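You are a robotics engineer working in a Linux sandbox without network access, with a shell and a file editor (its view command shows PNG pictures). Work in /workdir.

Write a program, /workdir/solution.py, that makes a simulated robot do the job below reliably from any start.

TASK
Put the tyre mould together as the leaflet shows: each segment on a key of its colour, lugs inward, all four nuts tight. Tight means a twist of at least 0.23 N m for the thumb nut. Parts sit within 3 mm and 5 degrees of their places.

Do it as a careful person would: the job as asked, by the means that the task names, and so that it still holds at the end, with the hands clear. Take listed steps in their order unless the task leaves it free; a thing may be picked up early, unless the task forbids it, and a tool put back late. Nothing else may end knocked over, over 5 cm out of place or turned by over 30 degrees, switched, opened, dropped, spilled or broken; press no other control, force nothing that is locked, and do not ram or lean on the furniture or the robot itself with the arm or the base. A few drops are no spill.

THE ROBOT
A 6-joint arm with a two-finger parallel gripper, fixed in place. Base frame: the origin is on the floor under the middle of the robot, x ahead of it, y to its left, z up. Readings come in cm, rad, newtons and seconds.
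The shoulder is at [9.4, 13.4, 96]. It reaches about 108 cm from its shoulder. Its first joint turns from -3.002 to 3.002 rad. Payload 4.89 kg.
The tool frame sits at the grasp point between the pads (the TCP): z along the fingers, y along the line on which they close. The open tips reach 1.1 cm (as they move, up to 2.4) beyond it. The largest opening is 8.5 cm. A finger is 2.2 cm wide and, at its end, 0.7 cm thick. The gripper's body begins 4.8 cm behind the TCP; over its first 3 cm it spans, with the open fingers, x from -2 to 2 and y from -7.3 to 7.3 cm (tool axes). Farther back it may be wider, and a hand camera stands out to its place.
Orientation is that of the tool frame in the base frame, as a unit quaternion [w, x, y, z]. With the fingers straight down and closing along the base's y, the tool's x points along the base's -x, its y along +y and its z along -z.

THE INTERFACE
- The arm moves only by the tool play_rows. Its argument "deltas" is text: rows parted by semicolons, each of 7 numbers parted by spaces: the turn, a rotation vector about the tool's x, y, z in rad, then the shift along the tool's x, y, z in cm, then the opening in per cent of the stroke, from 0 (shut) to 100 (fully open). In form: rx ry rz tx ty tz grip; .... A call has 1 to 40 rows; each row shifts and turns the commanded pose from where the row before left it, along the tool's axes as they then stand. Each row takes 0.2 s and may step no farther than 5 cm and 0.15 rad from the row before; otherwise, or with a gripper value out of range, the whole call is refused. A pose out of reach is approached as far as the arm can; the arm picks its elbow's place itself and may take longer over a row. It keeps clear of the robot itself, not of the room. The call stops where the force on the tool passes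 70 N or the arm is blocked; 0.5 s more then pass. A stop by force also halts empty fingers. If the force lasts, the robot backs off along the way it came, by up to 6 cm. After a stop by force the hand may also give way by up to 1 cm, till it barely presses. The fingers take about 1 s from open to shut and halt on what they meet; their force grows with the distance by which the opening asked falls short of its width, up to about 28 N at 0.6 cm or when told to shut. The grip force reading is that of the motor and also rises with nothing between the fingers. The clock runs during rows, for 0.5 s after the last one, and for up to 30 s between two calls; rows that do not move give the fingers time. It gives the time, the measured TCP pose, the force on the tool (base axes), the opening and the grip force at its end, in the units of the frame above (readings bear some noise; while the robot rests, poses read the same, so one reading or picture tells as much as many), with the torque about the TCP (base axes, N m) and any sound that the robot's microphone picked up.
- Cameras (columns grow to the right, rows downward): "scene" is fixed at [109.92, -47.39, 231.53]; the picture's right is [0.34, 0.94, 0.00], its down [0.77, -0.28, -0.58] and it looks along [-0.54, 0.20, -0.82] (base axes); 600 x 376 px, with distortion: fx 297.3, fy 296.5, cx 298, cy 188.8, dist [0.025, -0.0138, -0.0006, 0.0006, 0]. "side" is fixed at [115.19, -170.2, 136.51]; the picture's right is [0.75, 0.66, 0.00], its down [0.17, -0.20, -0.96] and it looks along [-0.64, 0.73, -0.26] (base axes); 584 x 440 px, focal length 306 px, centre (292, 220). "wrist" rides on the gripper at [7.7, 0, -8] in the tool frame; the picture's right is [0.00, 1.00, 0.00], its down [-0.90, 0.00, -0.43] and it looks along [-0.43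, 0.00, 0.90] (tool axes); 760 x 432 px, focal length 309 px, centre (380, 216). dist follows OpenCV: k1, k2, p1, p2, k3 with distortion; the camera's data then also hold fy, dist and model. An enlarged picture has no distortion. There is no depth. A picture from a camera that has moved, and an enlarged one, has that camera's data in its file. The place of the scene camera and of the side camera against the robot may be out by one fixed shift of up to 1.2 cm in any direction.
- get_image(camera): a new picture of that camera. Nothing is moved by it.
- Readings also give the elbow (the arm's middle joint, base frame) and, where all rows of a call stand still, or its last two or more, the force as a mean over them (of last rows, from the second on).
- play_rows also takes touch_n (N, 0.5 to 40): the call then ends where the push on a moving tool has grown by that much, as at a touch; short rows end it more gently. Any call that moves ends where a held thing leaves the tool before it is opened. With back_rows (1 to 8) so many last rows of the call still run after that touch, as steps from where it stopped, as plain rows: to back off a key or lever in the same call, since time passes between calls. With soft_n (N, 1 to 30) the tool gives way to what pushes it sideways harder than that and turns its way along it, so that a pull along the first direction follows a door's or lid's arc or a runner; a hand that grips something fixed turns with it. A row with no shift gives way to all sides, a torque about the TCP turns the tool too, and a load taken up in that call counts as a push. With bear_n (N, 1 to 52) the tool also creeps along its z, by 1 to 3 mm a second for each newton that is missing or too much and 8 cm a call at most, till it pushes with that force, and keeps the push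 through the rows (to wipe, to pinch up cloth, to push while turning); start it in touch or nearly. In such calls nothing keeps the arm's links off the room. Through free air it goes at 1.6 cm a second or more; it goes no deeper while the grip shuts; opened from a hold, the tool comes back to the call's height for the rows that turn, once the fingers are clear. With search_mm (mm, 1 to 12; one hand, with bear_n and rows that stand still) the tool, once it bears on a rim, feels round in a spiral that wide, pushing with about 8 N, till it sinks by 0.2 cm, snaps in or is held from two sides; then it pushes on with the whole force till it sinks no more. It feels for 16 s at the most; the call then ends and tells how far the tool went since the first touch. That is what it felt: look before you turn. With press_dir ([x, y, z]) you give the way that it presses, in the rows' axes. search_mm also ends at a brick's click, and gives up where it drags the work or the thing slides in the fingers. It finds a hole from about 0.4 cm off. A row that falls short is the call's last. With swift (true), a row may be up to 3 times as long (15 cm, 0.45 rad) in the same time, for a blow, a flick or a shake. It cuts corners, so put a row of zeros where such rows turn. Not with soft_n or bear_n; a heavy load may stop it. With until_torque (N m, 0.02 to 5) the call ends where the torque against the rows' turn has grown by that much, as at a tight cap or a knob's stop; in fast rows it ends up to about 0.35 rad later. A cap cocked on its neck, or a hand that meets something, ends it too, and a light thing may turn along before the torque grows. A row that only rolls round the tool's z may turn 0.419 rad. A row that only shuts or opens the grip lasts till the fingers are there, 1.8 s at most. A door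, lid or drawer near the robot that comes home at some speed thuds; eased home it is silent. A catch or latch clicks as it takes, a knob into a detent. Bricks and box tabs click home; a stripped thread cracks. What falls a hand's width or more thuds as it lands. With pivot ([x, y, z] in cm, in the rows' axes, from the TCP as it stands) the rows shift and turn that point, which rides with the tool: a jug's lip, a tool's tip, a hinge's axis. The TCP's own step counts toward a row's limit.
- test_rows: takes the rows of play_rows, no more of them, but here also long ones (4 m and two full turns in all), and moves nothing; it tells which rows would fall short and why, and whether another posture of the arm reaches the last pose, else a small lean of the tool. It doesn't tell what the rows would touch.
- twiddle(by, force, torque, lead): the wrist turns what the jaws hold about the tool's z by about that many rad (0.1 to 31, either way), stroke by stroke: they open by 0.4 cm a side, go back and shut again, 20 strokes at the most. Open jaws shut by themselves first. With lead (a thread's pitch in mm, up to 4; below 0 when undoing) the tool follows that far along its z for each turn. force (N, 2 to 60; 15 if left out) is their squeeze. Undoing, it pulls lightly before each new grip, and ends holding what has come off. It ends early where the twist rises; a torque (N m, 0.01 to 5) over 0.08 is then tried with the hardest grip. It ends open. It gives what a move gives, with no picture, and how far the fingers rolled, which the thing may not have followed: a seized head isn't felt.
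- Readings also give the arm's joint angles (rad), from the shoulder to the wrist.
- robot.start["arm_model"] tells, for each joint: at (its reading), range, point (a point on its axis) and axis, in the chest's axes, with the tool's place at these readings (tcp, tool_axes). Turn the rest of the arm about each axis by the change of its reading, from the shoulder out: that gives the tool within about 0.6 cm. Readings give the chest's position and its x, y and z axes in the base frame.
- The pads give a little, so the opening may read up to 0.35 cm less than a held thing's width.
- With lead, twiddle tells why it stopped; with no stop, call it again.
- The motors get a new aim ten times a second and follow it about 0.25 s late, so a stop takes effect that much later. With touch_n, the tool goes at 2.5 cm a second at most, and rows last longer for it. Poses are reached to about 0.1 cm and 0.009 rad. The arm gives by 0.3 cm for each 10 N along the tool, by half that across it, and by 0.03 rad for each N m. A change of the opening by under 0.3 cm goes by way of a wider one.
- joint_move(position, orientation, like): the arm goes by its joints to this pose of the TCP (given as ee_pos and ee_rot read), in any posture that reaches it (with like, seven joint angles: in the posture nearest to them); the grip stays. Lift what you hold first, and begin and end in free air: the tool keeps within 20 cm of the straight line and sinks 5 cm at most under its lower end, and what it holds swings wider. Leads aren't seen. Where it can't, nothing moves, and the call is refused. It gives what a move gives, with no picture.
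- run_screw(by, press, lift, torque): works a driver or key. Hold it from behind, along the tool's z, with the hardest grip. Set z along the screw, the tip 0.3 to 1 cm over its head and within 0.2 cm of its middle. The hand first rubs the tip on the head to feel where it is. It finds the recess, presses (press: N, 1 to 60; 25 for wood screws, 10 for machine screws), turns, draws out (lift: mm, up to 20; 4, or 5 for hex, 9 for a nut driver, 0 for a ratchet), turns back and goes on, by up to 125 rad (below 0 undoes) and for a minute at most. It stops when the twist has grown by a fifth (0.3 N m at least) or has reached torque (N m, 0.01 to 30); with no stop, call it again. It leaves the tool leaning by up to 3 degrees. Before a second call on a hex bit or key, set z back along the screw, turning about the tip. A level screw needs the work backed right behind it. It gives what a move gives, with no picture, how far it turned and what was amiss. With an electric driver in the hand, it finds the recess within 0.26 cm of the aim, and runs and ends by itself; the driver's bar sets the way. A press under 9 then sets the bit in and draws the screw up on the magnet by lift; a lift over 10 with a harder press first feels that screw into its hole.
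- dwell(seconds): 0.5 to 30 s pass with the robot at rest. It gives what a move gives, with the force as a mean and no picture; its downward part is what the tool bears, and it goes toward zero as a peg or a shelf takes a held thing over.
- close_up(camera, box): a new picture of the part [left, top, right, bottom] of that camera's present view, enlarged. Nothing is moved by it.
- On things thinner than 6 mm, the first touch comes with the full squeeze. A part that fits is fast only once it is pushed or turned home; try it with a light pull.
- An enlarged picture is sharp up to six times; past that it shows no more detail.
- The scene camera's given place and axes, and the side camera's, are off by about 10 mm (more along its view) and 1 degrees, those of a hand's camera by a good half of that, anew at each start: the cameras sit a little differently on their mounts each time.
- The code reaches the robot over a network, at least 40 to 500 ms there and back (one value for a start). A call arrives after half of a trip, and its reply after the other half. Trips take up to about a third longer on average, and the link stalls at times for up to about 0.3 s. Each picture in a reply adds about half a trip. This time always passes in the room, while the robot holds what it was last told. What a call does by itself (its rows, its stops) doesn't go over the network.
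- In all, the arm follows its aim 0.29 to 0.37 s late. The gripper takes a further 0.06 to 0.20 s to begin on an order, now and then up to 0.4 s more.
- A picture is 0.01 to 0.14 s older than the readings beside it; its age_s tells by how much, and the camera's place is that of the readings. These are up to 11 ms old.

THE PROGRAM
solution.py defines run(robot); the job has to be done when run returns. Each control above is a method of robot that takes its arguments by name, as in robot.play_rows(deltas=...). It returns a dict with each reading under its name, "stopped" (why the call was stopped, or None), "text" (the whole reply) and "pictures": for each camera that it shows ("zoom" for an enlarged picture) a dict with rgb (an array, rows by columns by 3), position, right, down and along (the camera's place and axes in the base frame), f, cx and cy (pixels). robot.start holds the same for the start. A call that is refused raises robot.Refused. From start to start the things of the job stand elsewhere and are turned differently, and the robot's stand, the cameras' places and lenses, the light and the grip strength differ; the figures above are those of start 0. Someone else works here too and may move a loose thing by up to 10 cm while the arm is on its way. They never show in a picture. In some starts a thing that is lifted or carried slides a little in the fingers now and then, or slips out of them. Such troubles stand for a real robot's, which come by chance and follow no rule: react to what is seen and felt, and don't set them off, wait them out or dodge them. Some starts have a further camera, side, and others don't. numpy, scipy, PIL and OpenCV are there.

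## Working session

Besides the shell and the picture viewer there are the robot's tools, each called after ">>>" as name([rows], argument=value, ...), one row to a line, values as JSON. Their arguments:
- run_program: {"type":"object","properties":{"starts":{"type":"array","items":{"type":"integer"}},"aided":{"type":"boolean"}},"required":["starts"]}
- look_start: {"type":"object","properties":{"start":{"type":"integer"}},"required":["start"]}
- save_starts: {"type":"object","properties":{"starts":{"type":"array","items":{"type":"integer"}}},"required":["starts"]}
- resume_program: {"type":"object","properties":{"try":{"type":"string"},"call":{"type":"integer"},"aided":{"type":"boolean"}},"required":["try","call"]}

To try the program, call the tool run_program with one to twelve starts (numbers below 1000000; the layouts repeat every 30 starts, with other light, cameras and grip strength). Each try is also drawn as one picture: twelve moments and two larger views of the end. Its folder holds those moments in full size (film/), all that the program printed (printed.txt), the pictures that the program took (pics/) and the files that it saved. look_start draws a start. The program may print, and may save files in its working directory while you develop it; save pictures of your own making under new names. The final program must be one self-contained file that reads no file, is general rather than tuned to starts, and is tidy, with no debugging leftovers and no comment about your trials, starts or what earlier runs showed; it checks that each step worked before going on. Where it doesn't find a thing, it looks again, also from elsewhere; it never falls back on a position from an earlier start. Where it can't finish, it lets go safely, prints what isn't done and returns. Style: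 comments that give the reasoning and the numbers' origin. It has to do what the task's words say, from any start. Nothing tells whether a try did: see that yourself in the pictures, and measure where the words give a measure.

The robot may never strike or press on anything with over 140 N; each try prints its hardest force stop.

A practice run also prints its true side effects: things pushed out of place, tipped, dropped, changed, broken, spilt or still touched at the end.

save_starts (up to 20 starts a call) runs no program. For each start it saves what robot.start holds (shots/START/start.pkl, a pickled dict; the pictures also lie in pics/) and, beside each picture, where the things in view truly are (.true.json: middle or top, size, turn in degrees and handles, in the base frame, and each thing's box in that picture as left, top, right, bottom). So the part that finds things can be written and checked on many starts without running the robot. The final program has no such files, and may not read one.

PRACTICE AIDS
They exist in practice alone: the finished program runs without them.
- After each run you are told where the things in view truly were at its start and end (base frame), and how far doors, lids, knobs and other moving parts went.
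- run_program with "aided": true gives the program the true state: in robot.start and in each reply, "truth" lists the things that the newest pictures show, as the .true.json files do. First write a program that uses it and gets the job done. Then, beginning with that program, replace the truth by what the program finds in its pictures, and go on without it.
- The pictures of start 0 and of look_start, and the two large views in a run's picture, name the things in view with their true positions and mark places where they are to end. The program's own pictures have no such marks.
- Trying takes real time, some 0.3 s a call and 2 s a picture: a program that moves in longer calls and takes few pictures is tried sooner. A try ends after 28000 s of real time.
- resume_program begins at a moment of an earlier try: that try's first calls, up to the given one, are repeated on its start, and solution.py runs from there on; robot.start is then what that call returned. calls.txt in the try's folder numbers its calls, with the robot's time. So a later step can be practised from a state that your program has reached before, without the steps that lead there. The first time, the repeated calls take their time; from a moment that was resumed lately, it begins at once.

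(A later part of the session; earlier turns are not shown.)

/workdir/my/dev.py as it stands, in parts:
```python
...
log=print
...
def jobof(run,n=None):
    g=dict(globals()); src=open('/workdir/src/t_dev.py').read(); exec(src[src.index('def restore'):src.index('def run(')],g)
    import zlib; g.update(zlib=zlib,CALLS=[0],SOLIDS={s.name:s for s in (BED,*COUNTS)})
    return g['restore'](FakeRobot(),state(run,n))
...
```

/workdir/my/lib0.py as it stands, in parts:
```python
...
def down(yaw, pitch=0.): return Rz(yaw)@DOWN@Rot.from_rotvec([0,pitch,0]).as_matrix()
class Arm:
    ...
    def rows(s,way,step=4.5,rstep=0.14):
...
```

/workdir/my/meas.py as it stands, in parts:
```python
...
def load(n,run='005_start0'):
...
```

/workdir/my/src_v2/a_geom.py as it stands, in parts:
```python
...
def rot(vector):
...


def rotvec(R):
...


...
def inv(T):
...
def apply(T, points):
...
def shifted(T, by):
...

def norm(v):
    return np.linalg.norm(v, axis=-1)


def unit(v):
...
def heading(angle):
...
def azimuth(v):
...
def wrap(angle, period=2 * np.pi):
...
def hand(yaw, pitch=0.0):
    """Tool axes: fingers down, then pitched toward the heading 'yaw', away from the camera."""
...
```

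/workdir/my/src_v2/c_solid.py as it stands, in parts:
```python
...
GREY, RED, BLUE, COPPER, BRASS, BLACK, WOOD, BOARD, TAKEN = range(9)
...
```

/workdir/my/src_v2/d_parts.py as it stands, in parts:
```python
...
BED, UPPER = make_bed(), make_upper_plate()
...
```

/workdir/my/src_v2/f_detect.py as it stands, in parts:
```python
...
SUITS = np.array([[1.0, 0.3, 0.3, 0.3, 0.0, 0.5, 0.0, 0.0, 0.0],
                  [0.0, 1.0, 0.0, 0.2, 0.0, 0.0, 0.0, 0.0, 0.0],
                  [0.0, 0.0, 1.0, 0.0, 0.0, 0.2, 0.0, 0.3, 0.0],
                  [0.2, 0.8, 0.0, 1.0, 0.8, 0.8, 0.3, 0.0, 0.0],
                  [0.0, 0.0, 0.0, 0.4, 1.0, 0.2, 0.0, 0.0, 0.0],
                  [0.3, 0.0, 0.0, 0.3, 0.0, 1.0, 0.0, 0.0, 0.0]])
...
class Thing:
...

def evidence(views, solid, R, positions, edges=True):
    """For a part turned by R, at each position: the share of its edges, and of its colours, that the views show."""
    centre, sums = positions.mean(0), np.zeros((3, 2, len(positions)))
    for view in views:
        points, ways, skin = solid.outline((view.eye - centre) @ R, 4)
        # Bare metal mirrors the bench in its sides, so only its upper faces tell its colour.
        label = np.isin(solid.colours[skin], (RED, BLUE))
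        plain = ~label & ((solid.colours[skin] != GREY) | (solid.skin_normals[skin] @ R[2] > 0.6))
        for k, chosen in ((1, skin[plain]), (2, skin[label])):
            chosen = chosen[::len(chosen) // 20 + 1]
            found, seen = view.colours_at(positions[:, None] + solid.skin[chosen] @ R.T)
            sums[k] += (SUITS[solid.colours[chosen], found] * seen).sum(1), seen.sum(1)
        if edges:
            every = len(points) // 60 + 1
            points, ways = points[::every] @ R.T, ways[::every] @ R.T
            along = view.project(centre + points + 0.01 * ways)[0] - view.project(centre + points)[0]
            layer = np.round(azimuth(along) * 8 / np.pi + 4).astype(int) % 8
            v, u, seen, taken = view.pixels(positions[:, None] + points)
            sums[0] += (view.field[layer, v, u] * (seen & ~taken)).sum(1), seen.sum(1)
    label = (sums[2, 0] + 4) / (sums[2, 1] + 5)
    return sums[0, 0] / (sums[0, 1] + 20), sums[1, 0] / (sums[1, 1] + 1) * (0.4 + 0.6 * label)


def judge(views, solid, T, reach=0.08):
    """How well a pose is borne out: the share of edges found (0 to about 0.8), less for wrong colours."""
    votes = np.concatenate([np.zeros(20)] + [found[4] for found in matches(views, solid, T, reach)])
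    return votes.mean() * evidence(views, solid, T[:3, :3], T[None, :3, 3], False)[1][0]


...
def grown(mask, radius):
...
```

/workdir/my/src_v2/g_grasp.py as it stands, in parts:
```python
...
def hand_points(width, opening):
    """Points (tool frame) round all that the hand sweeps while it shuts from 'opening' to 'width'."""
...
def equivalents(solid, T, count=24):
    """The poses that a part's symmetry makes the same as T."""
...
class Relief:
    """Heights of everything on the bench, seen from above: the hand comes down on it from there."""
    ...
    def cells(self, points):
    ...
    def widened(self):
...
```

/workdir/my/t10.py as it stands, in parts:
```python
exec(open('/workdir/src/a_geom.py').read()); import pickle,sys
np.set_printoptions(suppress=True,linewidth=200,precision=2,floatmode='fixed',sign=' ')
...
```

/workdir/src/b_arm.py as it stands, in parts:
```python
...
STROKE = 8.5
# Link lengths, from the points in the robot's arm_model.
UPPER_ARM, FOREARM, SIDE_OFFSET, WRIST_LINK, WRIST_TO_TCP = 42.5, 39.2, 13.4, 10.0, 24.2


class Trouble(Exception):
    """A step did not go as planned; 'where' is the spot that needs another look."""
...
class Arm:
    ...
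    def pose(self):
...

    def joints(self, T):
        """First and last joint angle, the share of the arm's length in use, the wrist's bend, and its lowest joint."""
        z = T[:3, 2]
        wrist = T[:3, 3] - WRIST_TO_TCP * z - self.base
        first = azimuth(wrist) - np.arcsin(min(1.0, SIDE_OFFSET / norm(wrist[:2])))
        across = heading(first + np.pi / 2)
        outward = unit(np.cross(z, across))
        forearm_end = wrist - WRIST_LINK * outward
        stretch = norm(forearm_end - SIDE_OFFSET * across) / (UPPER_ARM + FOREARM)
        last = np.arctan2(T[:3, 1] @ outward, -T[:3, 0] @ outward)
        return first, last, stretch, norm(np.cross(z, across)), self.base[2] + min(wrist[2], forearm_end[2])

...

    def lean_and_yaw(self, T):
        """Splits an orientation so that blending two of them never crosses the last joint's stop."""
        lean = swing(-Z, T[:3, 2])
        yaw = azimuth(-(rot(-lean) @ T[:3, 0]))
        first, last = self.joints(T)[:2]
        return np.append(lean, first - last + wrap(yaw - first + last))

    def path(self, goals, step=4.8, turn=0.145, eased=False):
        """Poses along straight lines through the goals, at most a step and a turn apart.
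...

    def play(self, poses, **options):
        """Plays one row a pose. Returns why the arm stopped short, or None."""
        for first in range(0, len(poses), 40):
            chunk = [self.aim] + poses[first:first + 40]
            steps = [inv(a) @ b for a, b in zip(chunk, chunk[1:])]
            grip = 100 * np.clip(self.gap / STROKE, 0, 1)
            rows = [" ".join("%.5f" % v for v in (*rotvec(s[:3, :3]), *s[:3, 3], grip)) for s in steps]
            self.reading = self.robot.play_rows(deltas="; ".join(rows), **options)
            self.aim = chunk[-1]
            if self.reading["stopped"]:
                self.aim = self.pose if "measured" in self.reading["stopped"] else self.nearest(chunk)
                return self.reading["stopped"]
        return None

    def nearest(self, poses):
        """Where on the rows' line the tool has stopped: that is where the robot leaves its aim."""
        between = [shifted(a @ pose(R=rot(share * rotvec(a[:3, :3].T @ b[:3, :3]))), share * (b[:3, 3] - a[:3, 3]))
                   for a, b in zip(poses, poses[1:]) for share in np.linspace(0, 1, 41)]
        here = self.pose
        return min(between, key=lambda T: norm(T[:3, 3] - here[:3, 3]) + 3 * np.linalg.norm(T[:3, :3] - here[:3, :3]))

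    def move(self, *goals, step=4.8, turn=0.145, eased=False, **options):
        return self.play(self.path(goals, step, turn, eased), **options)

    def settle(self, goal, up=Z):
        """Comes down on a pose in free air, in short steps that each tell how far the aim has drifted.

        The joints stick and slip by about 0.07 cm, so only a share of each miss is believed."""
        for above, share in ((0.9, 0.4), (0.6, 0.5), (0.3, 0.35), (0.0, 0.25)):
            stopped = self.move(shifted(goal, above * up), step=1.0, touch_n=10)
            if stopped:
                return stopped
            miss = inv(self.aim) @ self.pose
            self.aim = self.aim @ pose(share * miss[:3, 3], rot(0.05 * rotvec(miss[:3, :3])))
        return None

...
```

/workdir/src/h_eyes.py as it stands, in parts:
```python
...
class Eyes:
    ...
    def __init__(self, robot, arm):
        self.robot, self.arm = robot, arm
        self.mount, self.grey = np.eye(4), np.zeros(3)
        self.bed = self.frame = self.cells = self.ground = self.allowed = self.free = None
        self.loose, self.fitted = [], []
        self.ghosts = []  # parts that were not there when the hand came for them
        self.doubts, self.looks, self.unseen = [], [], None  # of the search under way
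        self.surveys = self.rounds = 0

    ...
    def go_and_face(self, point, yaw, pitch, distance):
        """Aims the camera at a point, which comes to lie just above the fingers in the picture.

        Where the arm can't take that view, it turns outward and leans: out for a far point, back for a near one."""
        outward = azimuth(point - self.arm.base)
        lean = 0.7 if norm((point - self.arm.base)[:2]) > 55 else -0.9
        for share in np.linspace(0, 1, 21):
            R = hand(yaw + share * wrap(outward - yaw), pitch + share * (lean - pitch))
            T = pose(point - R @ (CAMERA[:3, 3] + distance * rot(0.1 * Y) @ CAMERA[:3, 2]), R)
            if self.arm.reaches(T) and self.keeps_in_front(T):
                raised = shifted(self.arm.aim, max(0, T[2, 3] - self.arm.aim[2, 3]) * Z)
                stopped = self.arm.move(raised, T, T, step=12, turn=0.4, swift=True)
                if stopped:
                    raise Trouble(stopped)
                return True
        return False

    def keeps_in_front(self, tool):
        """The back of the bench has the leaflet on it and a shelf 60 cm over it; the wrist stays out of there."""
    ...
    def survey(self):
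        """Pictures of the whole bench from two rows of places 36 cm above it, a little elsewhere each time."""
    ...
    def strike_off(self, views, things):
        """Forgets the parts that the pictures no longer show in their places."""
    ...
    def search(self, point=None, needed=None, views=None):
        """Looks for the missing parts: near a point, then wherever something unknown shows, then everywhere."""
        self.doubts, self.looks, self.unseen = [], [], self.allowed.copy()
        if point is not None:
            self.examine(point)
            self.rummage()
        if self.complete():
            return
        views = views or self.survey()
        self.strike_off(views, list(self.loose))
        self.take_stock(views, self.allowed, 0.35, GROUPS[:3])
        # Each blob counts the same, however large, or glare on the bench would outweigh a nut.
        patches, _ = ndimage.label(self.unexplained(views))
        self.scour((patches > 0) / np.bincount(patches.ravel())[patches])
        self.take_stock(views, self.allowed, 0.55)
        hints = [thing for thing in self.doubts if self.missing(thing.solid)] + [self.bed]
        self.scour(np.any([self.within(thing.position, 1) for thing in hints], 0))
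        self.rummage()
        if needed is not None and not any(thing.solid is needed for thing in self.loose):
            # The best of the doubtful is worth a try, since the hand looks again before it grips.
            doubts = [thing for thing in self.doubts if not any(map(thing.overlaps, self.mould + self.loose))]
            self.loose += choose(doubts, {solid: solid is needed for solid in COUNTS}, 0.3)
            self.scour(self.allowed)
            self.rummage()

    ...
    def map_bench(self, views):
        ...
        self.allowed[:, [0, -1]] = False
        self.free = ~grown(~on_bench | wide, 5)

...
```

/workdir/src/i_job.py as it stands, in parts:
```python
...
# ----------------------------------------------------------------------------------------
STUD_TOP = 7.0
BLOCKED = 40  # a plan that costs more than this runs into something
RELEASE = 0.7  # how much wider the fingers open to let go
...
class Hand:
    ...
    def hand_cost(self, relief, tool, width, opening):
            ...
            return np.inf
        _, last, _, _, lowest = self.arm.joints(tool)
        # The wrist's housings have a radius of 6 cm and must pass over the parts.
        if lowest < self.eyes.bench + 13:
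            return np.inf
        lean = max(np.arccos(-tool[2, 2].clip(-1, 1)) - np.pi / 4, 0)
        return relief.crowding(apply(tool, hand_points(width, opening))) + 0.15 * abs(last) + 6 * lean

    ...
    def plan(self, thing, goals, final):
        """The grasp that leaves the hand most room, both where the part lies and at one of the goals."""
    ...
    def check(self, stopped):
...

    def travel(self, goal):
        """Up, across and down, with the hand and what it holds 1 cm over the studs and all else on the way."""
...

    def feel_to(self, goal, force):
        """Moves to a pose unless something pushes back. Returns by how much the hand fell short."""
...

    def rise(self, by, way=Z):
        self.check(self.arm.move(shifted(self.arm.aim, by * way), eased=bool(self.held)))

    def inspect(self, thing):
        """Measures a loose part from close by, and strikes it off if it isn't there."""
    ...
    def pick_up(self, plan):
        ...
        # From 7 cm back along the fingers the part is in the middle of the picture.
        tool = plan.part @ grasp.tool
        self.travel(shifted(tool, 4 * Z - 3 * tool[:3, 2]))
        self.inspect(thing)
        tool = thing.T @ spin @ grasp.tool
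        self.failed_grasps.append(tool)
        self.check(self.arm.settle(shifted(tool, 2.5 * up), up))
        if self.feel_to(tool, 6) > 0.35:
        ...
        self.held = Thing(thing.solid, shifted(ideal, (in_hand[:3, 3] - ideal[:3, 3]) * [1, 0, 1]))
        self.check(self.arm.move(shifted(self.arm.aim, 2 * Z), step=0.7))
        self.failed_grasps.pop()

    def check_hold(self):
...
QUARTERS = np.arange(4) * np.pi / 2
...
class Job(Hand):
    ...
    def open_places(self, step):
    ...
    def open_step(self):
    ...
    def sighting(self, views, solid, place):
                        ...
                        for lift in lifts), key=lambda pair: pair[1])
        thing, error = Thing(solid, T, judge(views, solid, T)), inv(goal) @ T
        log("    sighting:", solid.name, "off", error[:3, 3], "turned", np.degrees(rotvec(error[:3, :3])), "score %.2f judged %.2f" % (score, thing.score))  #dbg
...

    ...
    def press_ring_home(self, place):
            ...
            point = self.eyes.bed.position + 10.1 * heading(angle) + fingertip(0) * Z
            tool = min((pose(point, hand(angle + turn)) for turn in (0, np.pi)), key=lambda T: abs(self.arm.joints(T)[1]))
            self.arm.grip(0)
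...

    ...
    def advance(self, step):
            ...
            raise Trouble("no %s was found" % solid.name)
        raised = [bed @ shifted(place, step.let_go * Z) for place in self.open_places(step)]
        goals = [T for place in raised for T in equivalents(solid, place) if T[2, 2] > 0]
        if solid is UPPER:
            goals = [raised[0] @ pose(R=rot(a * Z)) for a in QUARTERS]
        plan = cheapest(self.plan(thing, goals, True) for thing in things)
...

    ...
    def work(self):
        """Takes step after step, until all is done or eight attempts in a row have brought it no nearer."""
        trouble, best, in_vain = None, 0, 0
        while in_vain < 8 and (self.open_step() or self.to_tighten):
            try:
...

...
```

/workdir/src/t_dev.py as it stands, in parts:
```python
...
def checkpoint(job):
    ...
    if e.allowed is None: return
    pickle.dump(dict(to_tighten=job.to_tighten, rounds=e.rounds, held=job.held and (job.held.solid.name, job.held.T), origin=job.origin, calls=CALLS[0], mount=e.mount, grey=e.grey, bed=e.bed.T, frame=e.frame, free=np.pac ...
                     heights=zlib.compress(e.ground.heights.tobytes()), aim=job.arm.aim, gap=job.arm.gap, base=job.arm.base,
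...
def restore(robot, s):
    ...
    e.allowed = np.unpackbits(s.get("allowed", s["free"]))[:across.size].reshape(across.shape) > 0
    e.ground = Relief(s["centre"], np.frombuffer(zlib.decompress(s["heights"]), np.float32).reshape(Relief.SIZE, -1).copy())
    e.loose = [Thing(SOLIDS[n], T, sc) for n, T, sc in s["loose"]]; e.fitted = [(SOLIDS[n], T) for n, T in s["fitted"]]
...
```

```bash
cd /workdir; cat my/t18.py | head -40; cat my/s_test.py | head -50; for r in 016_start3 017_start29 017_start3; do echo == $r; ls runs/$r | head; head -c 2500 runs/$r/printed.txt; done
```

```text
exec(open('/workdir/my/dev.py').read())
import re,collections
arm=Arm(FakeRobot()); ok=[];bad=[]; why=collections.Counter()
def feats(T):
    first,last,stretch,bend,low=arm.joints(T); z=T[:3,2]; wrist=T[:3,3]-WRIST_TO_TCP*z-arm.base; across=heading(first+np.pi/2); out=unit(np.cross(z,across))
    end=wrist-WRIST_LINK*out-SIDE_OFFSET*across; d=norm(end); r=end@heading(first)
    lift=np.arctan2(r,end[2])-np.arccos(np.clip((UPPER_ARM**2+d*d-FOREARM**2)/(2*UPPER_ARM*d),-1,1))
    el=arm.base+UPPER_ARM*(np.sin(lift)*heading(first)+np.cos(lift)*Z); h=el+SIDE_OFFSET*across
    fore=unit(end+arm.base-el); fold=fore@z
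    return [first,lift,h[0],h[1],last,stretch,bend,low,fold,T[2,3],norm(T[:2,3]),np.degrees(np.arccos(-z[2]))]
for run in ('017_start3','017_start29'):
    base,data=pickle.load(open(f'runs/{run}/data.pkl','rb')); arm.base=base
    for P,t in data:
        g=re.search(r'\(row (\d+): ([^;]*);',t)
        k=int(g[1]) if g else len(P)
        ok+=[feats(T) for T in P[1:k]]
        if g: why[g[2]]+=1; bad.append((g[2],feats(P[k]),arm.reaches(P[k])))
ok=np.array(ok); print(why,len(ok)); print('first lift hx hy last stretch bend low fold z r lean'); print(ok.min(0).round(2)); print(ok.max(0).round(2))
for w,f,r in sorted(bad,key=lambda b:(b[0],b[1][2]))[::1][:75]: print(w[-14:],np.round(f,2),r)
pickle.dump((ok,bad),open('my/probe.pkl','wb'))
import re
arm=job.arm; e=job.eyes; rng=np.random.default_rng(int(arm.pose[0,3]*100)); data=[]
arm.move(pose((45,38,100),hand(0.7)))
n=0
while n<220:
    a,r=rng.uniform(-0.7,1.9),rng.uniform(28,60) if n%3 else rng.uniform(60,105)
    p=arm.base*(1,1,0)+r*heading(np.array(a))+rng.choice([76,85,96])*Z
    if (p[0]+p[1])/2**.5<32: continue
    R=rot(rng.choice([0,.3,.8,1.1])*heading(np.array(rng.uniform(0,7))))@hand(rng.uniform(0,7)); T=pose(p,R)
    if not arm.reaches(T) or arm.joints(T)[4]<87: continue
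    n+=1; P=[arm.aim]+arm.path([T],4,0.15)
    if len(P)>40: continue
    rows=[" ".join("%.5f"%v for v in (*rotvec(s[:3,:3]),*s[:3,3],100)) for s in (inv(a)@b for a,b in zip(P,P[1:]))]
    data.append((P,robot.test_rows(deltas="; ".join(rows))["text"]))
pickle.dump((arm.base,data),open('data.pkl','wb'))
if abs(arm.base[2]-95.98)<0.011 and abs(arm.base[0]-6.01)<0.011:
    bed=np.array([49.5,35.4,75.8]); way=unit(np.array([1.,1,0]))
    arm.gap=0; T=pose(bed-12.8*way+(fingertip(0)-1.2)*Z,hand(np.pi/4))
    arm.move(shifted(T,20*Z),shifted(T,4*Z)); arm.move(T,touch_n=10); print(arm.pose[:3,3],T[:3,3])
    for _ in range(2): arm.move(shifted(arm.aim,2*way),step=0.5,touch_n=30); print(arm.pose[:3,3],arm.reading['wrist_force'])
    arm.move(shifted(arm.aim,-2*way),shifted(T,20*Z))
== 016_start3
calls.txt
film
film.png
log.txt
pics
printed.txt
solution.py
0 | t: 3.2 / ee_pos: [-13.15, 62.35, 100.35] / ee_rot: [-0.001, -0.282, 0.959, 0.0] / wrist_force: [-0.7, 0.4, -0.7] / ft_torque: [-0.01, 0.0, 0.0] / finger_gap: 8.53 / gripper_force: 0.0 / joint angles: [1.662, 0.389, 0.0, 1.459, 1.847, 1.569, 1.089] / elbow: [3.55, 15.96, 135.36] / joints allow a turn about the tool's z of: [1.92, -4.014] / chest position: [-0.0, 0.0, 95.98] / chest axes: [[1.0, 0.0003, 0.0], [-0.0003, 1.0, 0.0], [0.0, 0.0, | aim [-13.  62. 100.] is [-13.15  62.35 100.35] rot miss 0.004 []
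0 | t: 5.0 / ee_pos: [10.97, 37.67, 100.16] / ee_rot: [0.0, 0.018, 1.0, 0.002] / wrist_force: [1.0, -0.5, 0.1] / ft_torque: [0.0, -0.04, -0.01] / finger_gap: 8.53 / gripper_force: 0.1 / joint angles: [1.077, -0.279, 0.0, 2.175, 1.899, 1.569, 1.115] / elbow: [-0.33, -9.86, 136.86] / out of reach, approached as far as the arm can: row 4 (row 4: the arm would meet the robot's body; short by 11.6 cm and 0.209 rad) / joints allow a turn about th | aim [ 76. -28. 100.] is [ 10.97  37.67 100.16] rot miss 1.645 ['out of reach, approached as far as the arm can']
  again | t: 6.2 / ee_pos: [10.98, 37.67, 100.15] / ee_rot: [0.001, 0.023, 1.0, 0.001] / wrist_force: [-0.5, -0.1, -0.1] / ft_torque: [0.03, -0.01, -0.01] / finger_gap: 8.53 / gripper_force: 0.1 / joint angles: [1.079, -0.278, 0.0, 2.175, 1.899, 1.571, 1.124] / elbow: [-0.23, -9.74, 136.78] / out of reach, approached as far as the arm can: row 1 (row 1: the arm would meet the robot's body; short by 4.7 cm and 0.087 rad) / joints allow a turn abou | aim [ 76. -28. 100.] is [ 10.98  37.67 100.15] rot miss 1.635 ['out of reach, approached as far as the arm can']
  again | t: 7.4 / ee_pos: [10.98, 37.67, 100.15] / ee_rot: [0.001, 0.023, 1.0, 0.001] / wrist_force: [0.0, -0.3, 0.6] / ft_torque: [-0.01, 0.02, 0.01] / finger_gap: 8.53 / gripper_force: 0.0 / joint angles: [1.079, -0.278, 0.0, 2.175, 1.899, 1.571, 1.124] / elbow: [0.08, -9.82, 136.98] / out of reach, approached as far as the arm can: row 1 (row 1: the arm would meet the robot's body; short by 4.5 cm and 0.087 rad) / joints allow a turn about th | aim [ 76. -28. 100.] is [ 10.98  37.67 100.15] rot miss 1.635 ['out of reach, approached as far as the arm can']
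  again | t: 8.6 / ee_pos: [10.98, 37.68, 100.15] / ee_rot: [0.001, 0.023, 1.0, 0.001] / wrist_force: [-0.6, -0.2, -0.1] / ft_torque: [-0.03, -0.03, 0.02] / finger_gap: 8.53 / gripper_force: 0.0 / joint angles: [1.079, -0.278, 0.0, 2.175, 1.899, 1.571, 1.124] / elbow: [0.08, -9.82, 136.98] / o== 017_start29
calls.txt
data.pkl
film
film.png
log.txt
pics
printed.txt
solution.py
real 89 cpu 3 robot 2
== 017_start3
calls.txt
data.pkl
film
film.png
log.txt
pics
printed.txt
solution.py
[40.4  26.38 77.06] [40.45 26.35 77.  ]
[40.88 26.89 76.95] [-3.3, -2.2, 0.9]
[40.93 26.97 76.96] [-2.0, -1.6, 0.5]
real 84 cpu 3 robot 79
```

```bash
cd /workdir; python3 - <<'E'
import pickle,collections,re
c=collections.Counter()
for run in ('017_start3','017_start29'):
    base,data=pickle.load(open(f'runs/{run}/data.pkl','rb'))
    for P,t in data:
        k=re.sub(r'[\d.]+','N',t); 
        if c[k]==0: print(repr(t[:420])); print()
        c[k]+=1
print(len(c), c.most_common(3))
E
python3 my/t18.py | head -50
```

```text
'every row is in reach'

"would fall short: row 15, 16, 17, 18, 19, 20 (row 15: the arm would meet the robot's body; short by 0.7 cm and 0.07 rad; no clear posture reaches the last pose from here; it does with the tool turned by [0.227, 0.105, 0.07] rad about the base axes)"

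"would fall short: row 13, 14 (row 13: the arm would meet the robot's body; short by 0.7 cm and 0.052 rad; no clear posture reaches the last pose from here; it does with the tool turned by [-0.14, -0.017, -0.227] rad about the base axes)"

"would fall short: row 19, 20 (row 19: the arm would meet the robot's body; short by 1.3 cm and 0.122 rad; no clear posture reaches the last pose from here; it does with the tool turned by [-0.122, 0.436, 0.262] rad about the base axes)"

"would fall short: row 22, 23, 24 (row 22: the arm would meet the robot's body; short by 0.5 cm and 0.087 rad; no clear posture reaches the last pose from here; it does with the tool turned by [0.192, 0.07, 0.157] rad about the base axes)"

"would fall short: row 10, 11, 12 (row 10: the arm would meet the robot's body; short by 0.4 cm and 0.017 rad; no clear posture reaches the last pose from here; it does with the tool turned by [-0.14, 0.227, 0.0] rad about the base axes)"

"would fall short: row 11, 12 (row 11: the arm would meet the robot's body; short by 0.6 cm and 0.035 rad; no clear posture reaches the last pose from here; it does with the tool turned by [0.052, 0.227, -0.122] rad about the base axes)"

"would fall short: row 21 (row 21: the arm would meet the robot's body; short by 0.5 cm and 0.052 rad; no clear posture reaches the last pose from here; it does with the tool turned by [0.14, -0.017, 0.227] rad about the base axes)"

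8 [('every row is in reach', 431), ("would fall short: row N, N (row N: the arm would meet the robot's body; short by N cm and N rad; no clear posture reaches the last pose from here; it does with the tool turned by [-N, -N, -N] rad about the base axes)", 2), ("would fall short: row N, N, N (row N: the arm would meet the robot's body; short by N cm and N rad; no clear posture reaches the last pose from here; it does with the tool turned by [N, N, N] rad about the base axes)", 2)]
Counter({"the arm would meet the robot's body": 9}) 6423
first lift hx hy last stretch bend low fold z r lean
[ -0.89  -1.34 -28.8  -11.37  -2.84   0.19   0.45  87.08  -0.79  76.    33.45    nan]
[  1.97   1.44  49.73  41.73   2.85   0.99   1.   124.05   1.    99.86 109.98    nan]
e robot's body [  0.71  -0.45 -16.71  -1.87  -0.52   0.34   0.99 117.87   0.6   96.57  37.02  14.73] True
e robot's body [  0.64  -0.38 -14.63   1.26   1.91   0.36   1.   118.44   0.62  97.    40.2   12.89] True
e robot's body [  0.69  -0.35 -13.65   1.21   1.44   0.4    1.   120.87   0.39  96.67  37.64   0.  ] True
e robot's body [ -0.86  -1.63 -11.63  40.85   0.46   0.27   0.73 113.74  -0.5   96.2   34.09  43.54] True
e robot's body [ 1.19  0.41 -0.08 20.7  -2.47  0.46  0.54 98.53  0.37 86.   46.86 58.82] True
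e robot's body [ 1.    0.35  2.46 19.38 -1.56  0.31  0.47 95.98  0.4  85.   38.06 63.03] True
e robot's body [ 1.06  0.45  3.35 22.53  1.17  0.41  0.52 98.3   0.49 86.07 48.82 58.52] True
e robot's body [  0.74   0.23   4.24  16.5   -2.23   0.48   0.53 109.06   0.39  96.33  52.73  57.77] True
e robot's body [ 0.96  0.87 13.76 34.4   0.73  0.76  0.54 97.3   0.43 86.25 78.58 57.77] True/workdir/my/t18.py:10: RuntimeWarning: invalid value encountered in arccos
  return [first,lift,h[0],h[1],last,stretch,bend,low,fold,T[2,3],norm(T[:2,3]),np.degrees(np.arccos(-z[2]))]
```

```bash
cd /workdir; head -c 600 runs/014_start1/calls.txt; echo; grep -n -A14 "closing ring$" runs/014_start1/log.txt | cut -c1-220 | head -40; grep -n -A10 "upper plate$" runs/014_start1/log.txt | cut -c1-220 | head -20; cat runs/014_start1/printed.txt | head -20 | cut -c1-300
```

```text
1 2.6 s play_rows
2 3.1 s get_image
3 5.8 s play_rows
4 6.3 s close_up
5 8.9 s play_rows
6 9.4 s close_up
7 11.7 s play_rows
8 12.2 s close_up
9 14.5 s play_rows
10 14.9 s close_up
11 17.7 s play_rows
12 18.2 s get_image
13 20.2 s play_rows
14 20.6 s get_image
15 22.8 s play_rows
16 23.2 s get_image
17 25.3 s play_rows
18 25.8 s get_image
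19 27.8 s play_rows
20 28.3 s get_image
21 30.2 s play_rows
22 30.7 s get_image
23 32.7 s play_rows
24 33.1 s get_image
25 35.4 s play_rows
26 35.8 s get_image
27 69.4 s play_rows
28 69.9 s close_up
29 72.7 s play_rows
30 74.0 s play_rows
31 75.2 s play_rows

125:#263 closing ring
126-#263   pick: cost 1.1 opening 2.7 [81.28 11.55 76.11] lean 0 t 488.6
127-#265     inspect: moved [-0.02  0.01 -0.01] tilt 0.1 score 0.71 judged 0.57
128-#270     feel: short -0.07 [ 0.04 -0.01  0.07] F [-0.3  0.1 -0.8] 
129-#271     grip: gap 1.27 for 1.20 F [ 0.9  0.1 -0.1] in hand [-0.06 -9.45  1.48]
130-#274     bed: moved [ 0.   -0.01 -0.  ] turned -0.00 score 0.53
131-#275     hold: moved [0.11 0.02 0.26] turned [-1.14 -0.08 -0.59] score 0.61 gap 1.26
132-#280     feel: short 0.02 [ 0.12  0.02 -0.02] F [-0.3 -0.9 -3.9] 
133-#284     placed: off [0.1  0.   0.05] turned [ 0.25 -0.09  0.  ] score 0.75
134-#284 bush
135-#284   pick: cost 1.6 opening 3.3 [38.75 26.7  76.35] lean 0 t 526.0
136-#286     inspect: moved [ 0.11  0.1  -0.34] tilt 0.5 score 0.79 judged 0.62
137-#291     feel: short -0.05 [ 0.02 -0.06  0.05] F [-0.8  0.1  0.2] 
138-#292     grip: gap 1.67 for 1.80 F [-0.4 -0.4 -0.4] in hand [-0.   -0.05  2.87]
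139-#295     bed: moved [0.03 0.02 0.  ] turned -0.01 score 0.58
172:#371 upper plate
173-#371   pick: cost 1.5 opening 5.5 [32.72 60.98 76.77] lean 0 t 685.6
174-#373     inspect: moved [ 0.01 -0.03 -0.03] tilt 0.1 score 0.61 judged 0.50
175-#378     feel: short 0.04 [-0.04 -0.08 -0.04] F [0.  0.3 0.1] 
176-#379     grip: gap 4.01 for 4.00 F [-0.9  0.1  0.6] in hand [-0.03 -0.08  1.84]
177-#381   TROUBLE stopped in row 9: the held thing left the tool; the commanded pose is now the measured one [34.26 59.12 87.  ]
178-#389   found upper plate [32.73 60.98 76.78] tilt 0 score 0.56
179:#389 upper plate
180-#389   pick: cost 1.5 opening 5.5 [32.73 60.98 76.78] lean 0 t 717.0
181-#391     inspect: moved [ 0.01 -0.   -0.02] tilt 0.1 score 0.61 judged 0.50
182-#396     feel: short 0.09 [-0.02 -0.05 -0.09] F [0.4 0.3 0.6] 
183-#397     grip: gap 4.00 for 4.00 F [ 0.  -0.6  0.7] in hand [-0.03 -0.06  1.88]
184-#400     bed: moved [-0.28  0.35 -0.  ] turned -0.06 score 0.42
185-#401     hold: moved [-0.01 -0.06 -0.03] turned [ 0.07 -0.43 -0.15] score 0.59 gap 4.0
186-#406     feel: short 0.24 [-0.11 -0.01 -0.24] F [-1.7 -0.4  1.8] 
187-#409     placed: off [ 0.07 -0.09 -0.01] turned [-0.15 -0.11  0.04] score 0.59
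188-#409 thumb nut
189-#409   pick: cost 0.7 opening 4.3 [75.16 32.43 75.92] lean 3 t 756.3
real 3157 cpu 108 robot 1627
```

```bash
cd /workdir; python3 - <<'E'
exec(open('my/dev.py').read())
for run in ('014_start1','015_start28','015_start3','015_start6','015_start29'):
    fs=sorted(glob.glob(f'/workdir/runs/{run}/state*.pkl'),key=lambda f:int(f.split('state')[-1][:-4])); o=[]
    for f in fs:
        s=pickle.load(open(f,'rb')); r=s['reading']; w,x,y,z=r['ee_rot']; P=pose(r['ee_pos'],Rotation.from_quat([x,y,z,w]).as_matrix()); m=inv(s['aim'])@P
        o.append('%.2f/%.3f'%(norm(m[:3,3]),norm(rotvec(m[:3,:3]))))
    print(run,' '.join(o))
E
```

```text
014_start1 0.30/0.005 0.16/0.001 0.22/0.008 0.27/0.002 0.12/0.004 0.22/0.005 0.32/0.002 0.09/0.006 0.22/0.006 0.22/0.001 0.17/0.002 0.17/0.002 0.21/0.004 0.14/0.005 0.06/0.006 0.23/0.006 0.05/0.005 0.19/0.004 0.19/0.002 0.10/0.002 0.16/0.002 0.15/0.004
015_start28 0.11/0.003 0.09/0.003 0.15/0.006 0.32/0.008 0.19/0.004 0.26/0.003 0.12/0.004 0.05/0.003 0.17/0.003 0.29/0.005 0.12/0.006 0.19/0.002 0.14/0.003 0.21/0.009 0.36/0.004 0.44/0.008 0.52/0.005 0.42/0.004 131.54/1.682 165.75/1.361
015_start3 0.11/0.001 0.32/0.002 0.17/0.006 0.16/0.003 0.19/0.003 0.11/0.002 0.13/0.005 0.11/0.004 0.11/0.003 0.08/0.002 0.10/0.005 0.08/0.005 0.06/0.002 0.14/0.001 0.19/0.004 123.40/0.621 0.00/0.000 1.16/0.011 0.48/0.014 1.36/0.014 0.31/0.017 0.98/0.020
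015_start6 0.11/0.001 0.22/0.005 0.15/0.003 0.23/0.005 0.17/0.003 0.05/0.004 0.48/0.003 0.12/0.007 0.15/0.005 0.13/0.006 0.29/0.003 0.22/0.003 0.17/0.004 0.14/0.003 0.24/0.004 0.31/0.006 0.12/0.009 0.27/0.005 0.30/0.006 0.36/0.010 0.47/0.010
015_start29 0.18/0.003 0.20/0.002 0.32/0.004 0.25/0.002 0.31/0.004 0.00/0.000 69.48/0.715 58.60/0.422 0.00/0.000 0.15/0.003 0.31/0.005 0.37/0.002 0.33/0.008 2.30/0.031
```

```bash
cd /workdir; cp -r src my/src_v3; python3 - <<'E'
import re
def sub(f,a,b,n=1):
    s=open(f).read(); assert s.count(a)>=1,(f,a); open(f,'w').write(s.replace(a,b) if n==0 else s.replace(a,b,n))
f='src/b_arm.py'
s=open(f).read()
i=s.index('    def joints(self, T):'); j=s.index('    def lean_and_yaw')
s=s[:i]+'''    def posture(self, T):
        """How the arm stands with its tool at T, with the elbow up as it starts."""
        z = T[:3, 2]
        wrist = T[:3, 3] - WRIST_TO_TCP * z - self.base
        first = azimuth(wrist) - np.arcsin(min(1.0, SIDE_OFFSET / norm(wrist[:2])))
        across = heading(first + np.pi / 2)
        outward = unit(np.cross(z, across))
        end = wrist - WRIST_LINK * outward - SIDE_OFFSET * across
        cosine = (UPPER_ARM ** 2 + end @ end - FOREARM ** 2) / (2 * UPPER_ARM * norm(end))
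        return Posture(first, np.arctan2(end @ heading(first), end[2]) - np.arccos(cosine.clip(-1, 1)),
                       np.arctan2(T[:3, 1] @ outward, -T[:3, 0] @ outward), norm(end) / (UPPER_ARM + FOREARM),
                       norm(np.cross(z, across)), self.base[2] + min(wrist[2], end[2]))

    def reaches(self, T):
        """True if T is inside the last joint's range, with the elbow off the robot's back and the wrist not folded."""
        posture = self.posture(T)
        return abs(posture.last) < 2.85 and posture.second > -0.33 and 0.2 < posture.stretch < 0.99 and posture.bend > 0.55

'''+s[j:]
s=s.replace('''        first, last = self.joints(T)[:2]
        return np.append(lean, first - last + wrap(yaw - first + last))
''','''        posture = self.posture(T)
        turns = posture.first - posture.last
        return np.append(lean, turns + wrap(yaw - turns))

    def routes(self, goal):
        """Ways to a pose: straight, or round by a place farther from the robot's body with the fingers down."""
        yaw = (self.lean_and_yaw(self.aim)[3] + self.lean_and_yaw(goal)[3]) / 2
        middle = (self.aim[:3, 3] + goal[:3, 3]) / 2
        outward = (middle - self.base) * (1, 1, 0)
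        return [[goal]] + [[pose(middle - outward + radius * unit(outward), hand(yaw)), goal] for radius in (50, 65)]
''')
s=s.replace('''WRIST_TO_TCP = 42.5, 39.2, 13.4, 10.0, 24.2
''','''WRIST_TO_TCP = 42.5, 39.2, 13.4, 10.0, 24.2
# Three joint angles, the share of the arm's length in use, the sine of the wrist's bend, and its lowest joint's height.
Posture = namedtuple("Posture", "first second last stretch bend lowest")
''')
i=s.index('    def play(self'); j=s.index('    def nearest')
s=s[:i]+'''    def rows(self, poses):
        grip = 100 * np.clip(self.gap / STROKE, 0, 1)
        steps = [inv(a) @ b for a, b in zip([self.aim] + poses, poses)]
        return "; ".join(" ".join("%.5f" % v for v in (*rotvec(s[:3, :3]), *s[:3, 3], grip)) for s in steps)

    def can_follow(self, goals):
        """Asks the robot whether it gets through the goals without meeting its own body."""
        poses = self.path(goals)
        every = len(poses) // 40 + 1
        return "fall short" not in self.robot.test_rows(deltas=self.rows(poses[::-every][::-1]))["text"]

    def play(self, poses, **options):
        """Plays one row a pose. Returns why the arm stopped short, or None."""
        for first in range(0, len(poses), 40):
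            chunk = [self.aim] + poses[first:first + 40]
            self.reading = self.robot.play_rows(deltas=self.rows(chunk[1:]), **options)
            self.aim = chunk[-1]
            stopped = self.reading["stopped"] or next((key for key in self.reading if "out of reach" in key), None)
            if stopped:
                self.aim = self.pose if "measured" in stopped or "out of reach" in stopped else self.nearest(chunk)
                return stopped
        return None

'''+s[j:]
i=s.index('    def move(self'); j=s.index('    def settle')
s=s[:i]+'''    def move(self, *goals, step=4.8, turn=0.145, eased=False, **options):
        """Goes through the goals. Poses are reached to 0.009 rad, so a far larger miss is an error in the tracked aim."""
        stopped = self.play(self.path(goals, step, turn, eased), **options)
        miss = inv(self.aim) @ self.pose
        if not stopped and (norm(miss[:3, 3]) > 0.7 or norm(rotvec(miss[:3, :3])) > 0.02):
            log("    resync", miss[:3, 3], 1000 * rotvec(miss[:3, :3]))  #dbg
            self.aim = self.pose
            return self.play(self.path(goals[-1:], step, turn, eased), **options)
        if not stopped and self.gap > 0:
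            self.aim = self.aim @ pose(R=rot(0.1 * rotvec(miss[:3, :3])))
        return stopped

'''+s[j:]
s=s.replace('''            miss = inv(self.aim) @ self.pose
            self.aim = self.aim @ pose(share * miss[:3, 3], rot(0.05 * rotvec(miss[:3, :3])))
''','''            self.aim = shifted(self.aim, share * (self.pose - self.aim)[:3, 3])
''')
open(f,'w').write(s)

sub('src/a_geom.py','''def norm(v):''','''def raised(T, level):
    """A pose lifted to at least a level."""
    return shifted(T, max(0, level - T[2, 3]) * Z)


def norm(v):''')

f='src/h_eyes.py'
sub(f,'''            if self.arm.reaches(T) and self.keeps_in_front(T):
                raised = shifted(self.arm.aim, max(0, T[2, 3] - self.arm.aim[2, 3]) * Z)
                stopped = self.arm.move(raised, T, T, step=12, turn=0.4, swift=True)
                if stopped:
                    raise Trouble(stopped)
                return True
''','''            for route in self.arm.routes(T) if self.arm.reaches(T) and self.keeps_in_front(T) else ():
                goals = [raised(waypoint, T[2, 3]) for waypoint in (self.arm.aim, *route, T)]
                if self.arm.can_follow(goals):
                    stopped = self.arm.move(*goals, step=12, turn=0.4, swift=True)
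                    if stopped:
                        raise Trouble(stopped)
                    return True
                log("    view not followable", share, len(route))  #dbg
''')
sub(f,'''        views = views or self.survey()
        self.strike_off(views, list(self.loose))
''','''        if views is None:
            views = self.survey()
            self.strike_off(views, list(self.loose))
''')
f='src/i_job.py'
sub(f,'''        _, last, _, _, lowest = self.arm.joints(tool)
        # The wrist's housings have a radius of 6 cm and must pass over the parts.
        if lowest < self.eyes.bench + 13:''','''        posture = self.arm.posture(tool)
        # The wrist's housings have a radius of 6 cm and must pass over the parts.
        if posture.lowest < self.eyes.bench + 13:''')
sub(f,'0.15 * abs(last)','0.15 * abs(posture.last)')
sub(f,'self.arm.joints(T)[1]','self.arm.posture(T).last',0)
sub(f,'''        raised = [bed @ shifted(place, step.let_go * Z) for place in self.open_places(step)]
        goals = [T for place in raised for T in equivalents(solid, place) if T[2, 2] > 0]
        if solid is UPPER:
            goals = [raised[0] @ pose(R=rot(a * Z)) for a in QUARTERS]''','''        places = [bed @ shifted(place, step.let_go * Z) for place in self.open_places(step)]
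        goals = [T for place in places for T in equivalents(solid, place) if T[2, 2] > 0]
        if solid is UPPER:
            goals = [places[0] @ pose(R=rot(a * Z)) for a in QUARTERS]''')
E
cat my/t15.py | head -30; cat my/t9.py
```

```text
exec(open('/workdir/my/dev.py').read())
run='015_start28'; job=jobof(run,181); e=job.eyes; S=state(run,181); ims=[]
for call,p in ((44,(54.04,36.64,75.4)),(56,(63,64.97,75.4)),(86,(65.2,.8,75))):
    V=lookat(run,call,S=S)
    seeds=find_seeds(V,NUT,RESTS[NUT],e.cells,e.within(np.array(p),2),e.ground); F=sorted(follow_up(V,NUT,seeds,6),key=lambda t:-t.score)
    t=F[0]; print([(round(t.score,2),round(np.degrees(tilt(t.T)))) for t in F],evidence(V,NUT,t.T[:3,:3],t.T[None,:3,3]),fit(V,NUT,t.T,[.05])[1])
    for v in V: ims+=[draw(v,[],crop=(p,2.6),size=260),draw(v,[(NUT,t.T)],crop=(p,2.6),size=260)]
mosaic(ims,6)
exec(open('/workdir/my/dev.py').read())
CAL=pickle.load(open('my/cal.pkl','rb'))
class Fake:
    start={'ee_pos':[50,2,111],'ee_rot':[0,0,1,0],'finger_gap':8.5,'t':0,'chest position':[0,0,96],'arm_model':pickle.load(open('shots/0/start.pkl','rb'))['arm_model']}
def offline(s):
    M,B=CAL[s]; d=pickle.load(open(f'runs/009_start{s}/data.pkl','rb'))
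    v=View(d['cal'][1],8.5,M,0); vv,uu,_,_=v.pixels(apply(B,4*heading(np.arange(40.)))); grey=np.median(chroma(v.rgb[vv,uu]),0)
    V=[View(p,8.5,M,grey) for p in d['survey']]
    job=Job(Fake); e=job.eyes; e.bed=Thing(BED,B); e.frame=pose(B[:3,3]-1.8*Z,rot(np.pi/4*Z))
    across, along = np.mgrid[-36:39:CELL, -69:72:CELL]
    e.cells = apply(e.frame, np.dstack([across, along, 0 * along]))
    return job,V
if __name__=='__main__':
    job,V=offline(int(sys.argv[1])); e=job.eyes; t0=time.time()
    e.map_bench(V); e.take_stock(V,e.allowed,0.3); pickle.dump([(t.solid.name,t.T) for t in e.loose],open(f'my/loose{sys.argv[1]}.pkl','wb')); print('detect',time.time()-t0)
    def install(step,plan):
        tool=plan.part@plan.grasp.tool; tg=plan.goal@plan.grasp.tool
        print(step.solid.name,'cost %.1f own %.1f open %.1f lean %.0f %.0f  %.1fs'%(plan.cost,plan.grasp.cost,plan.opening,np.degrees(np.arccos(-tool[2,2])),np.degrees(np.arccos(-tg[2,2])),time.time()-t0))
        e.loose.remove(plan.thing); e.fitted.append((step.solid,shifted(inv(e.bed.T)@plan.goal,-step.let_go*Z)))
    def pick(plan): e.loose.remove(plan.thing); job.held=plan.thing; print('   regrasp lean %.0f %.0f'%tuple(np.degrees(np.arccos(-(T@plan.grasp.tool)[2,2])) for T in (plan.part,plan.goal)),plan.goal[:3,3])
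    def put(goal): e.loose.append(Thing(job.held.solid,goal))
    job.install=install; job.pick_up=pick; job.put_down=put; job.travel=job.check_hold=lambda *a:0
    for step in STEPS:
        for _ in range(8):
            if not job.open_places(step): break
            t0=time.time()
            try: job.advance(step)
            except Trouble as t: print('TROUBLE',t); break
```

```bash
cd /workdir; python3 - <<'E'
def sub(f,a,b,n=1):
    s=open(f).read(); assert s.count(a)>=1,(f,a); open(f,'w').write(s.replace(a,b) if n==0 else s.replace(a,b,n))
f='src/i_job.py'
s=open(f).read()
i=s.index('    def travel(self'); j=s.index('    def feel_to')
s=s[:i]+'''    def crossing(self, route, unmapped):
        """A route from here, raised until the hand and what it holds pass 1 cm over the map and over a height."""
        points = hand_points(0, np.ceil(max(self.arm.gap, self.arm.reading["finger_gap"])))
        if self.held:
            points = np.vstack([points, self.held.cloud])
        relief, level = self.eyes.relief(), -np.inf
        for T in [self.arm.aim] + self.arm.path(route, 1.5):
            there = apply(T, points)
            floor = np.maximum(relief.widened[-1][relief.cells(there)], self.eyes.bench + unmapped)
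            level = max(level, T[2, 3] + (floor - there[:, 2]).max() + 1.0)
        return [raised(T, level) for T in (self.arm.aim, *route)]

    def carry(self, *goals):
        """Parts go at 15 cm/s: the ring hangs from one side, with little grip to spare for jolts."""
        pace = 0.63 if self.held else 1.0
        self.check(self.arm.move(*goals, step=4.8 * pace, turn=0.145 * pace, eased=bool(self.held)))

    def travel(self, goal):
        """Up, across and down, high enough to miss a part that someone has moved into the way."""
        for route in self.arm.routes(goal):
            goals = self.crossing(route, PART_TOP) + [goal]
            if self.arm.can_follow(goals):
                return self.carry(*goals)
            log("    route not followable", len(route))  #dbg
        raise Trouble("the arm finds no way there")

'''+s[j:]
s=s.replace('''        self.check(self.arm.move(shifted(self.arm.aim, by * way), eased=bool(self.held)))
''','''        self.carry(shifted(self.arm.aim, by * way))
''')
s=s.replace('''STUD_TOP = 7.0
''','''STUD_TOP = 7.0  # over the bed
PEG_TOP, PART_TOP = 2.1, 5.2  # over the bench: a board's pegs, and a segment that stands on a board
''')
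s=s.replace('''        self.check(self.arm.move(shifted(self.arm.aim, 2 * Z), step=0.7))
        self.failed_grasps.pop()
''','''        self.check(self.arm.move(shifted(self.arm.aim, 1.5 * Z), step=0.7))
        self.failed_grasps.pop()
        # A part from the front edge is brought in over the bench before it goes any higher.
        inward = 11 - norm((self.eyes.floor - thing.position)[:, :2]).min(initial=11)
        goals = self.crossing([shifted(self.arm.aim, inward * self.eyes.frame[:3, 0])], PEG_TOP)
        if inward > 2 and self.arm.can_follow(goals):
            log("    inward %.1f up %.1f" % (inward, goals[0][2, 3] - self.arm.aim[2, 3]))  #dbg
            self.carry(*goals)
''')
s=s.replace('''        tool = plan.part @ grasp.tool
        self.travel(shifted(tool, 4 * Z - 3 * tool[:3, 2]))
        self.inspect(thing)
        tool = thing.T @ spin @ grasp.tool
        self.failed_grasps.append(tool)
''','''        tool = plan.part @ grasp.tool
        self.failed_grasps.append(tool)
        self.travel(shifted(tool, 4 * Z - 3 * tool[:3, 2]))
        self.inspect(thing)
        tool = thing.T @ spin @ grasp.tool
''')
s=s.replace('''Thing(solid, T, judge(views, solid, T)), inv(goal) @ T''','''Thing(solid, T, judge(views, solid, T, may_hide=True)), inv(goal) @ T''')
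s=s.replace('''        while in_vain < 8 and (self.open_step() or self.to_tighten):''','''        while in_vain < 8 and self.eyes.fruitless < 2 and (self.open_step() or self.to_tighten):''')
s=s.replace('''until all is done or eight attempts in a row have brought it no nearer."""''','''until all is done, a part stays lost, or eight attempts in a row have brought it no nearer."""''')
open(f,'w').write(s)

f='src/f_detect.py'
sub(f,'''def evidence(views, solid, R, positions, edges=True):
    """For a part turned by R, at each position: the share of its edges, and of its colours, that the views show."""''','''def evidence(views, solid, R, positions, edges=True, may_hide=False):
    """For a part turned by R, at each position: the share of its edges, and of its colours, that the views show.

    What known things hide of it counts against it, unless it is meant to sit among them."""''')
sub(f,'''            sums[k] += (SUITS''','''            seen &= (found != TAKEN) | (not may_hide)
            sums[k] += (SUITS''')
sub(f,'def judge(views, solid, T, reach=0.08):','def judge(views, solid, T, reach=0.08, may_hide=False):')
sub(f,'T[None, :3, 3], False)[1][0]','T[None, :3, 3], False, may_hide)[1][0]')
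f='src/h_eyes.py'
sub(f,'self.allowed = self.free = None','self.allowed = self.free = self.floor = None')
sub(f,'self.surveys = self.rounds = 0','self.surveys = self.rounds = self.fruitless = 0')
sub(f,'''        self.free = ~grown(~on_bench | wide, 5)''','''        self.free, self.floor = ~grown(~on_bench | wide, 5) & ~grown(floor, 10), self.cells[floor]''')
f='src/t_dev.py'
sub(f,'to_tighten=job.to_tighten, ','floor=e.floor[::7], to_tighten=job.to_tighten, ')
sub(f,'    e.ground = Relief(','    e.floor = s.get("floor", e.cells[:48].reshape(-1, 3))\n    e.ground = Relief(')
E
python3 my/t15.py
```

```text
[(np.float64(0.37), 90), (np.float64(0.28), 90), (np.float64(0.24), 34), (np.float64(0.2), 8), (np.float64(0.2), 172), (np.float64(0.16), 93), (np.float64(0.09), 86), (np.float64(0.09), 90)] (array([0.59]), array([0.837])) 0.3736445162455189
[(np.float64(0.3), 92), (np.float64(0.27), 78), (np.float64(0.26), 102), (np.float64(0.23), 79), (np.float64(0.22), 97), (np.float64(0.19), 91), (np.float64(0.19), 92), (np.float64(0.18), 20), (np.float64(0.18), 92), (np.float64(0.18), 82), (np.float64(0.15), 25), (np.float64(0.14), 29), (np.float64(0.14), 172), (np.float64(0.14), 17), (np.float64(0.13), 30), (np.float64(0.13), 174), (np.float64(0.13), 21), (np.float64(0.12), 161), (np.float64(0.12), 26), (np.float64(0.12), 18), (np.float64(0.12), 14), (np.float64(0.12), 87), (np.float64(0.11), 8), (np.float64(0.11), 79), (np.float64(0.1), 94), (np.float64(0.09), 16), (np.float64(0.09), 83), (np.float64(0.09), 90), (np.float64(0.09), 164), (np.float64(0.08), 92)] (array([0.404]), array([0.834])) 0.2971083255156407
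[(np.float64(0.26), 29), (np.float64(0.24), 8), (np.float64(0.23), 92), (np.float64(0.22), 174), (np.float64(0.2), 100), (np.float64(0.2), 93), (np.float64(0.08), 19), (np.float64(0.08), 90), (np.float64(0.08), 101)] (array([0.507]), array([0.809])) 0.2642583091850999
```

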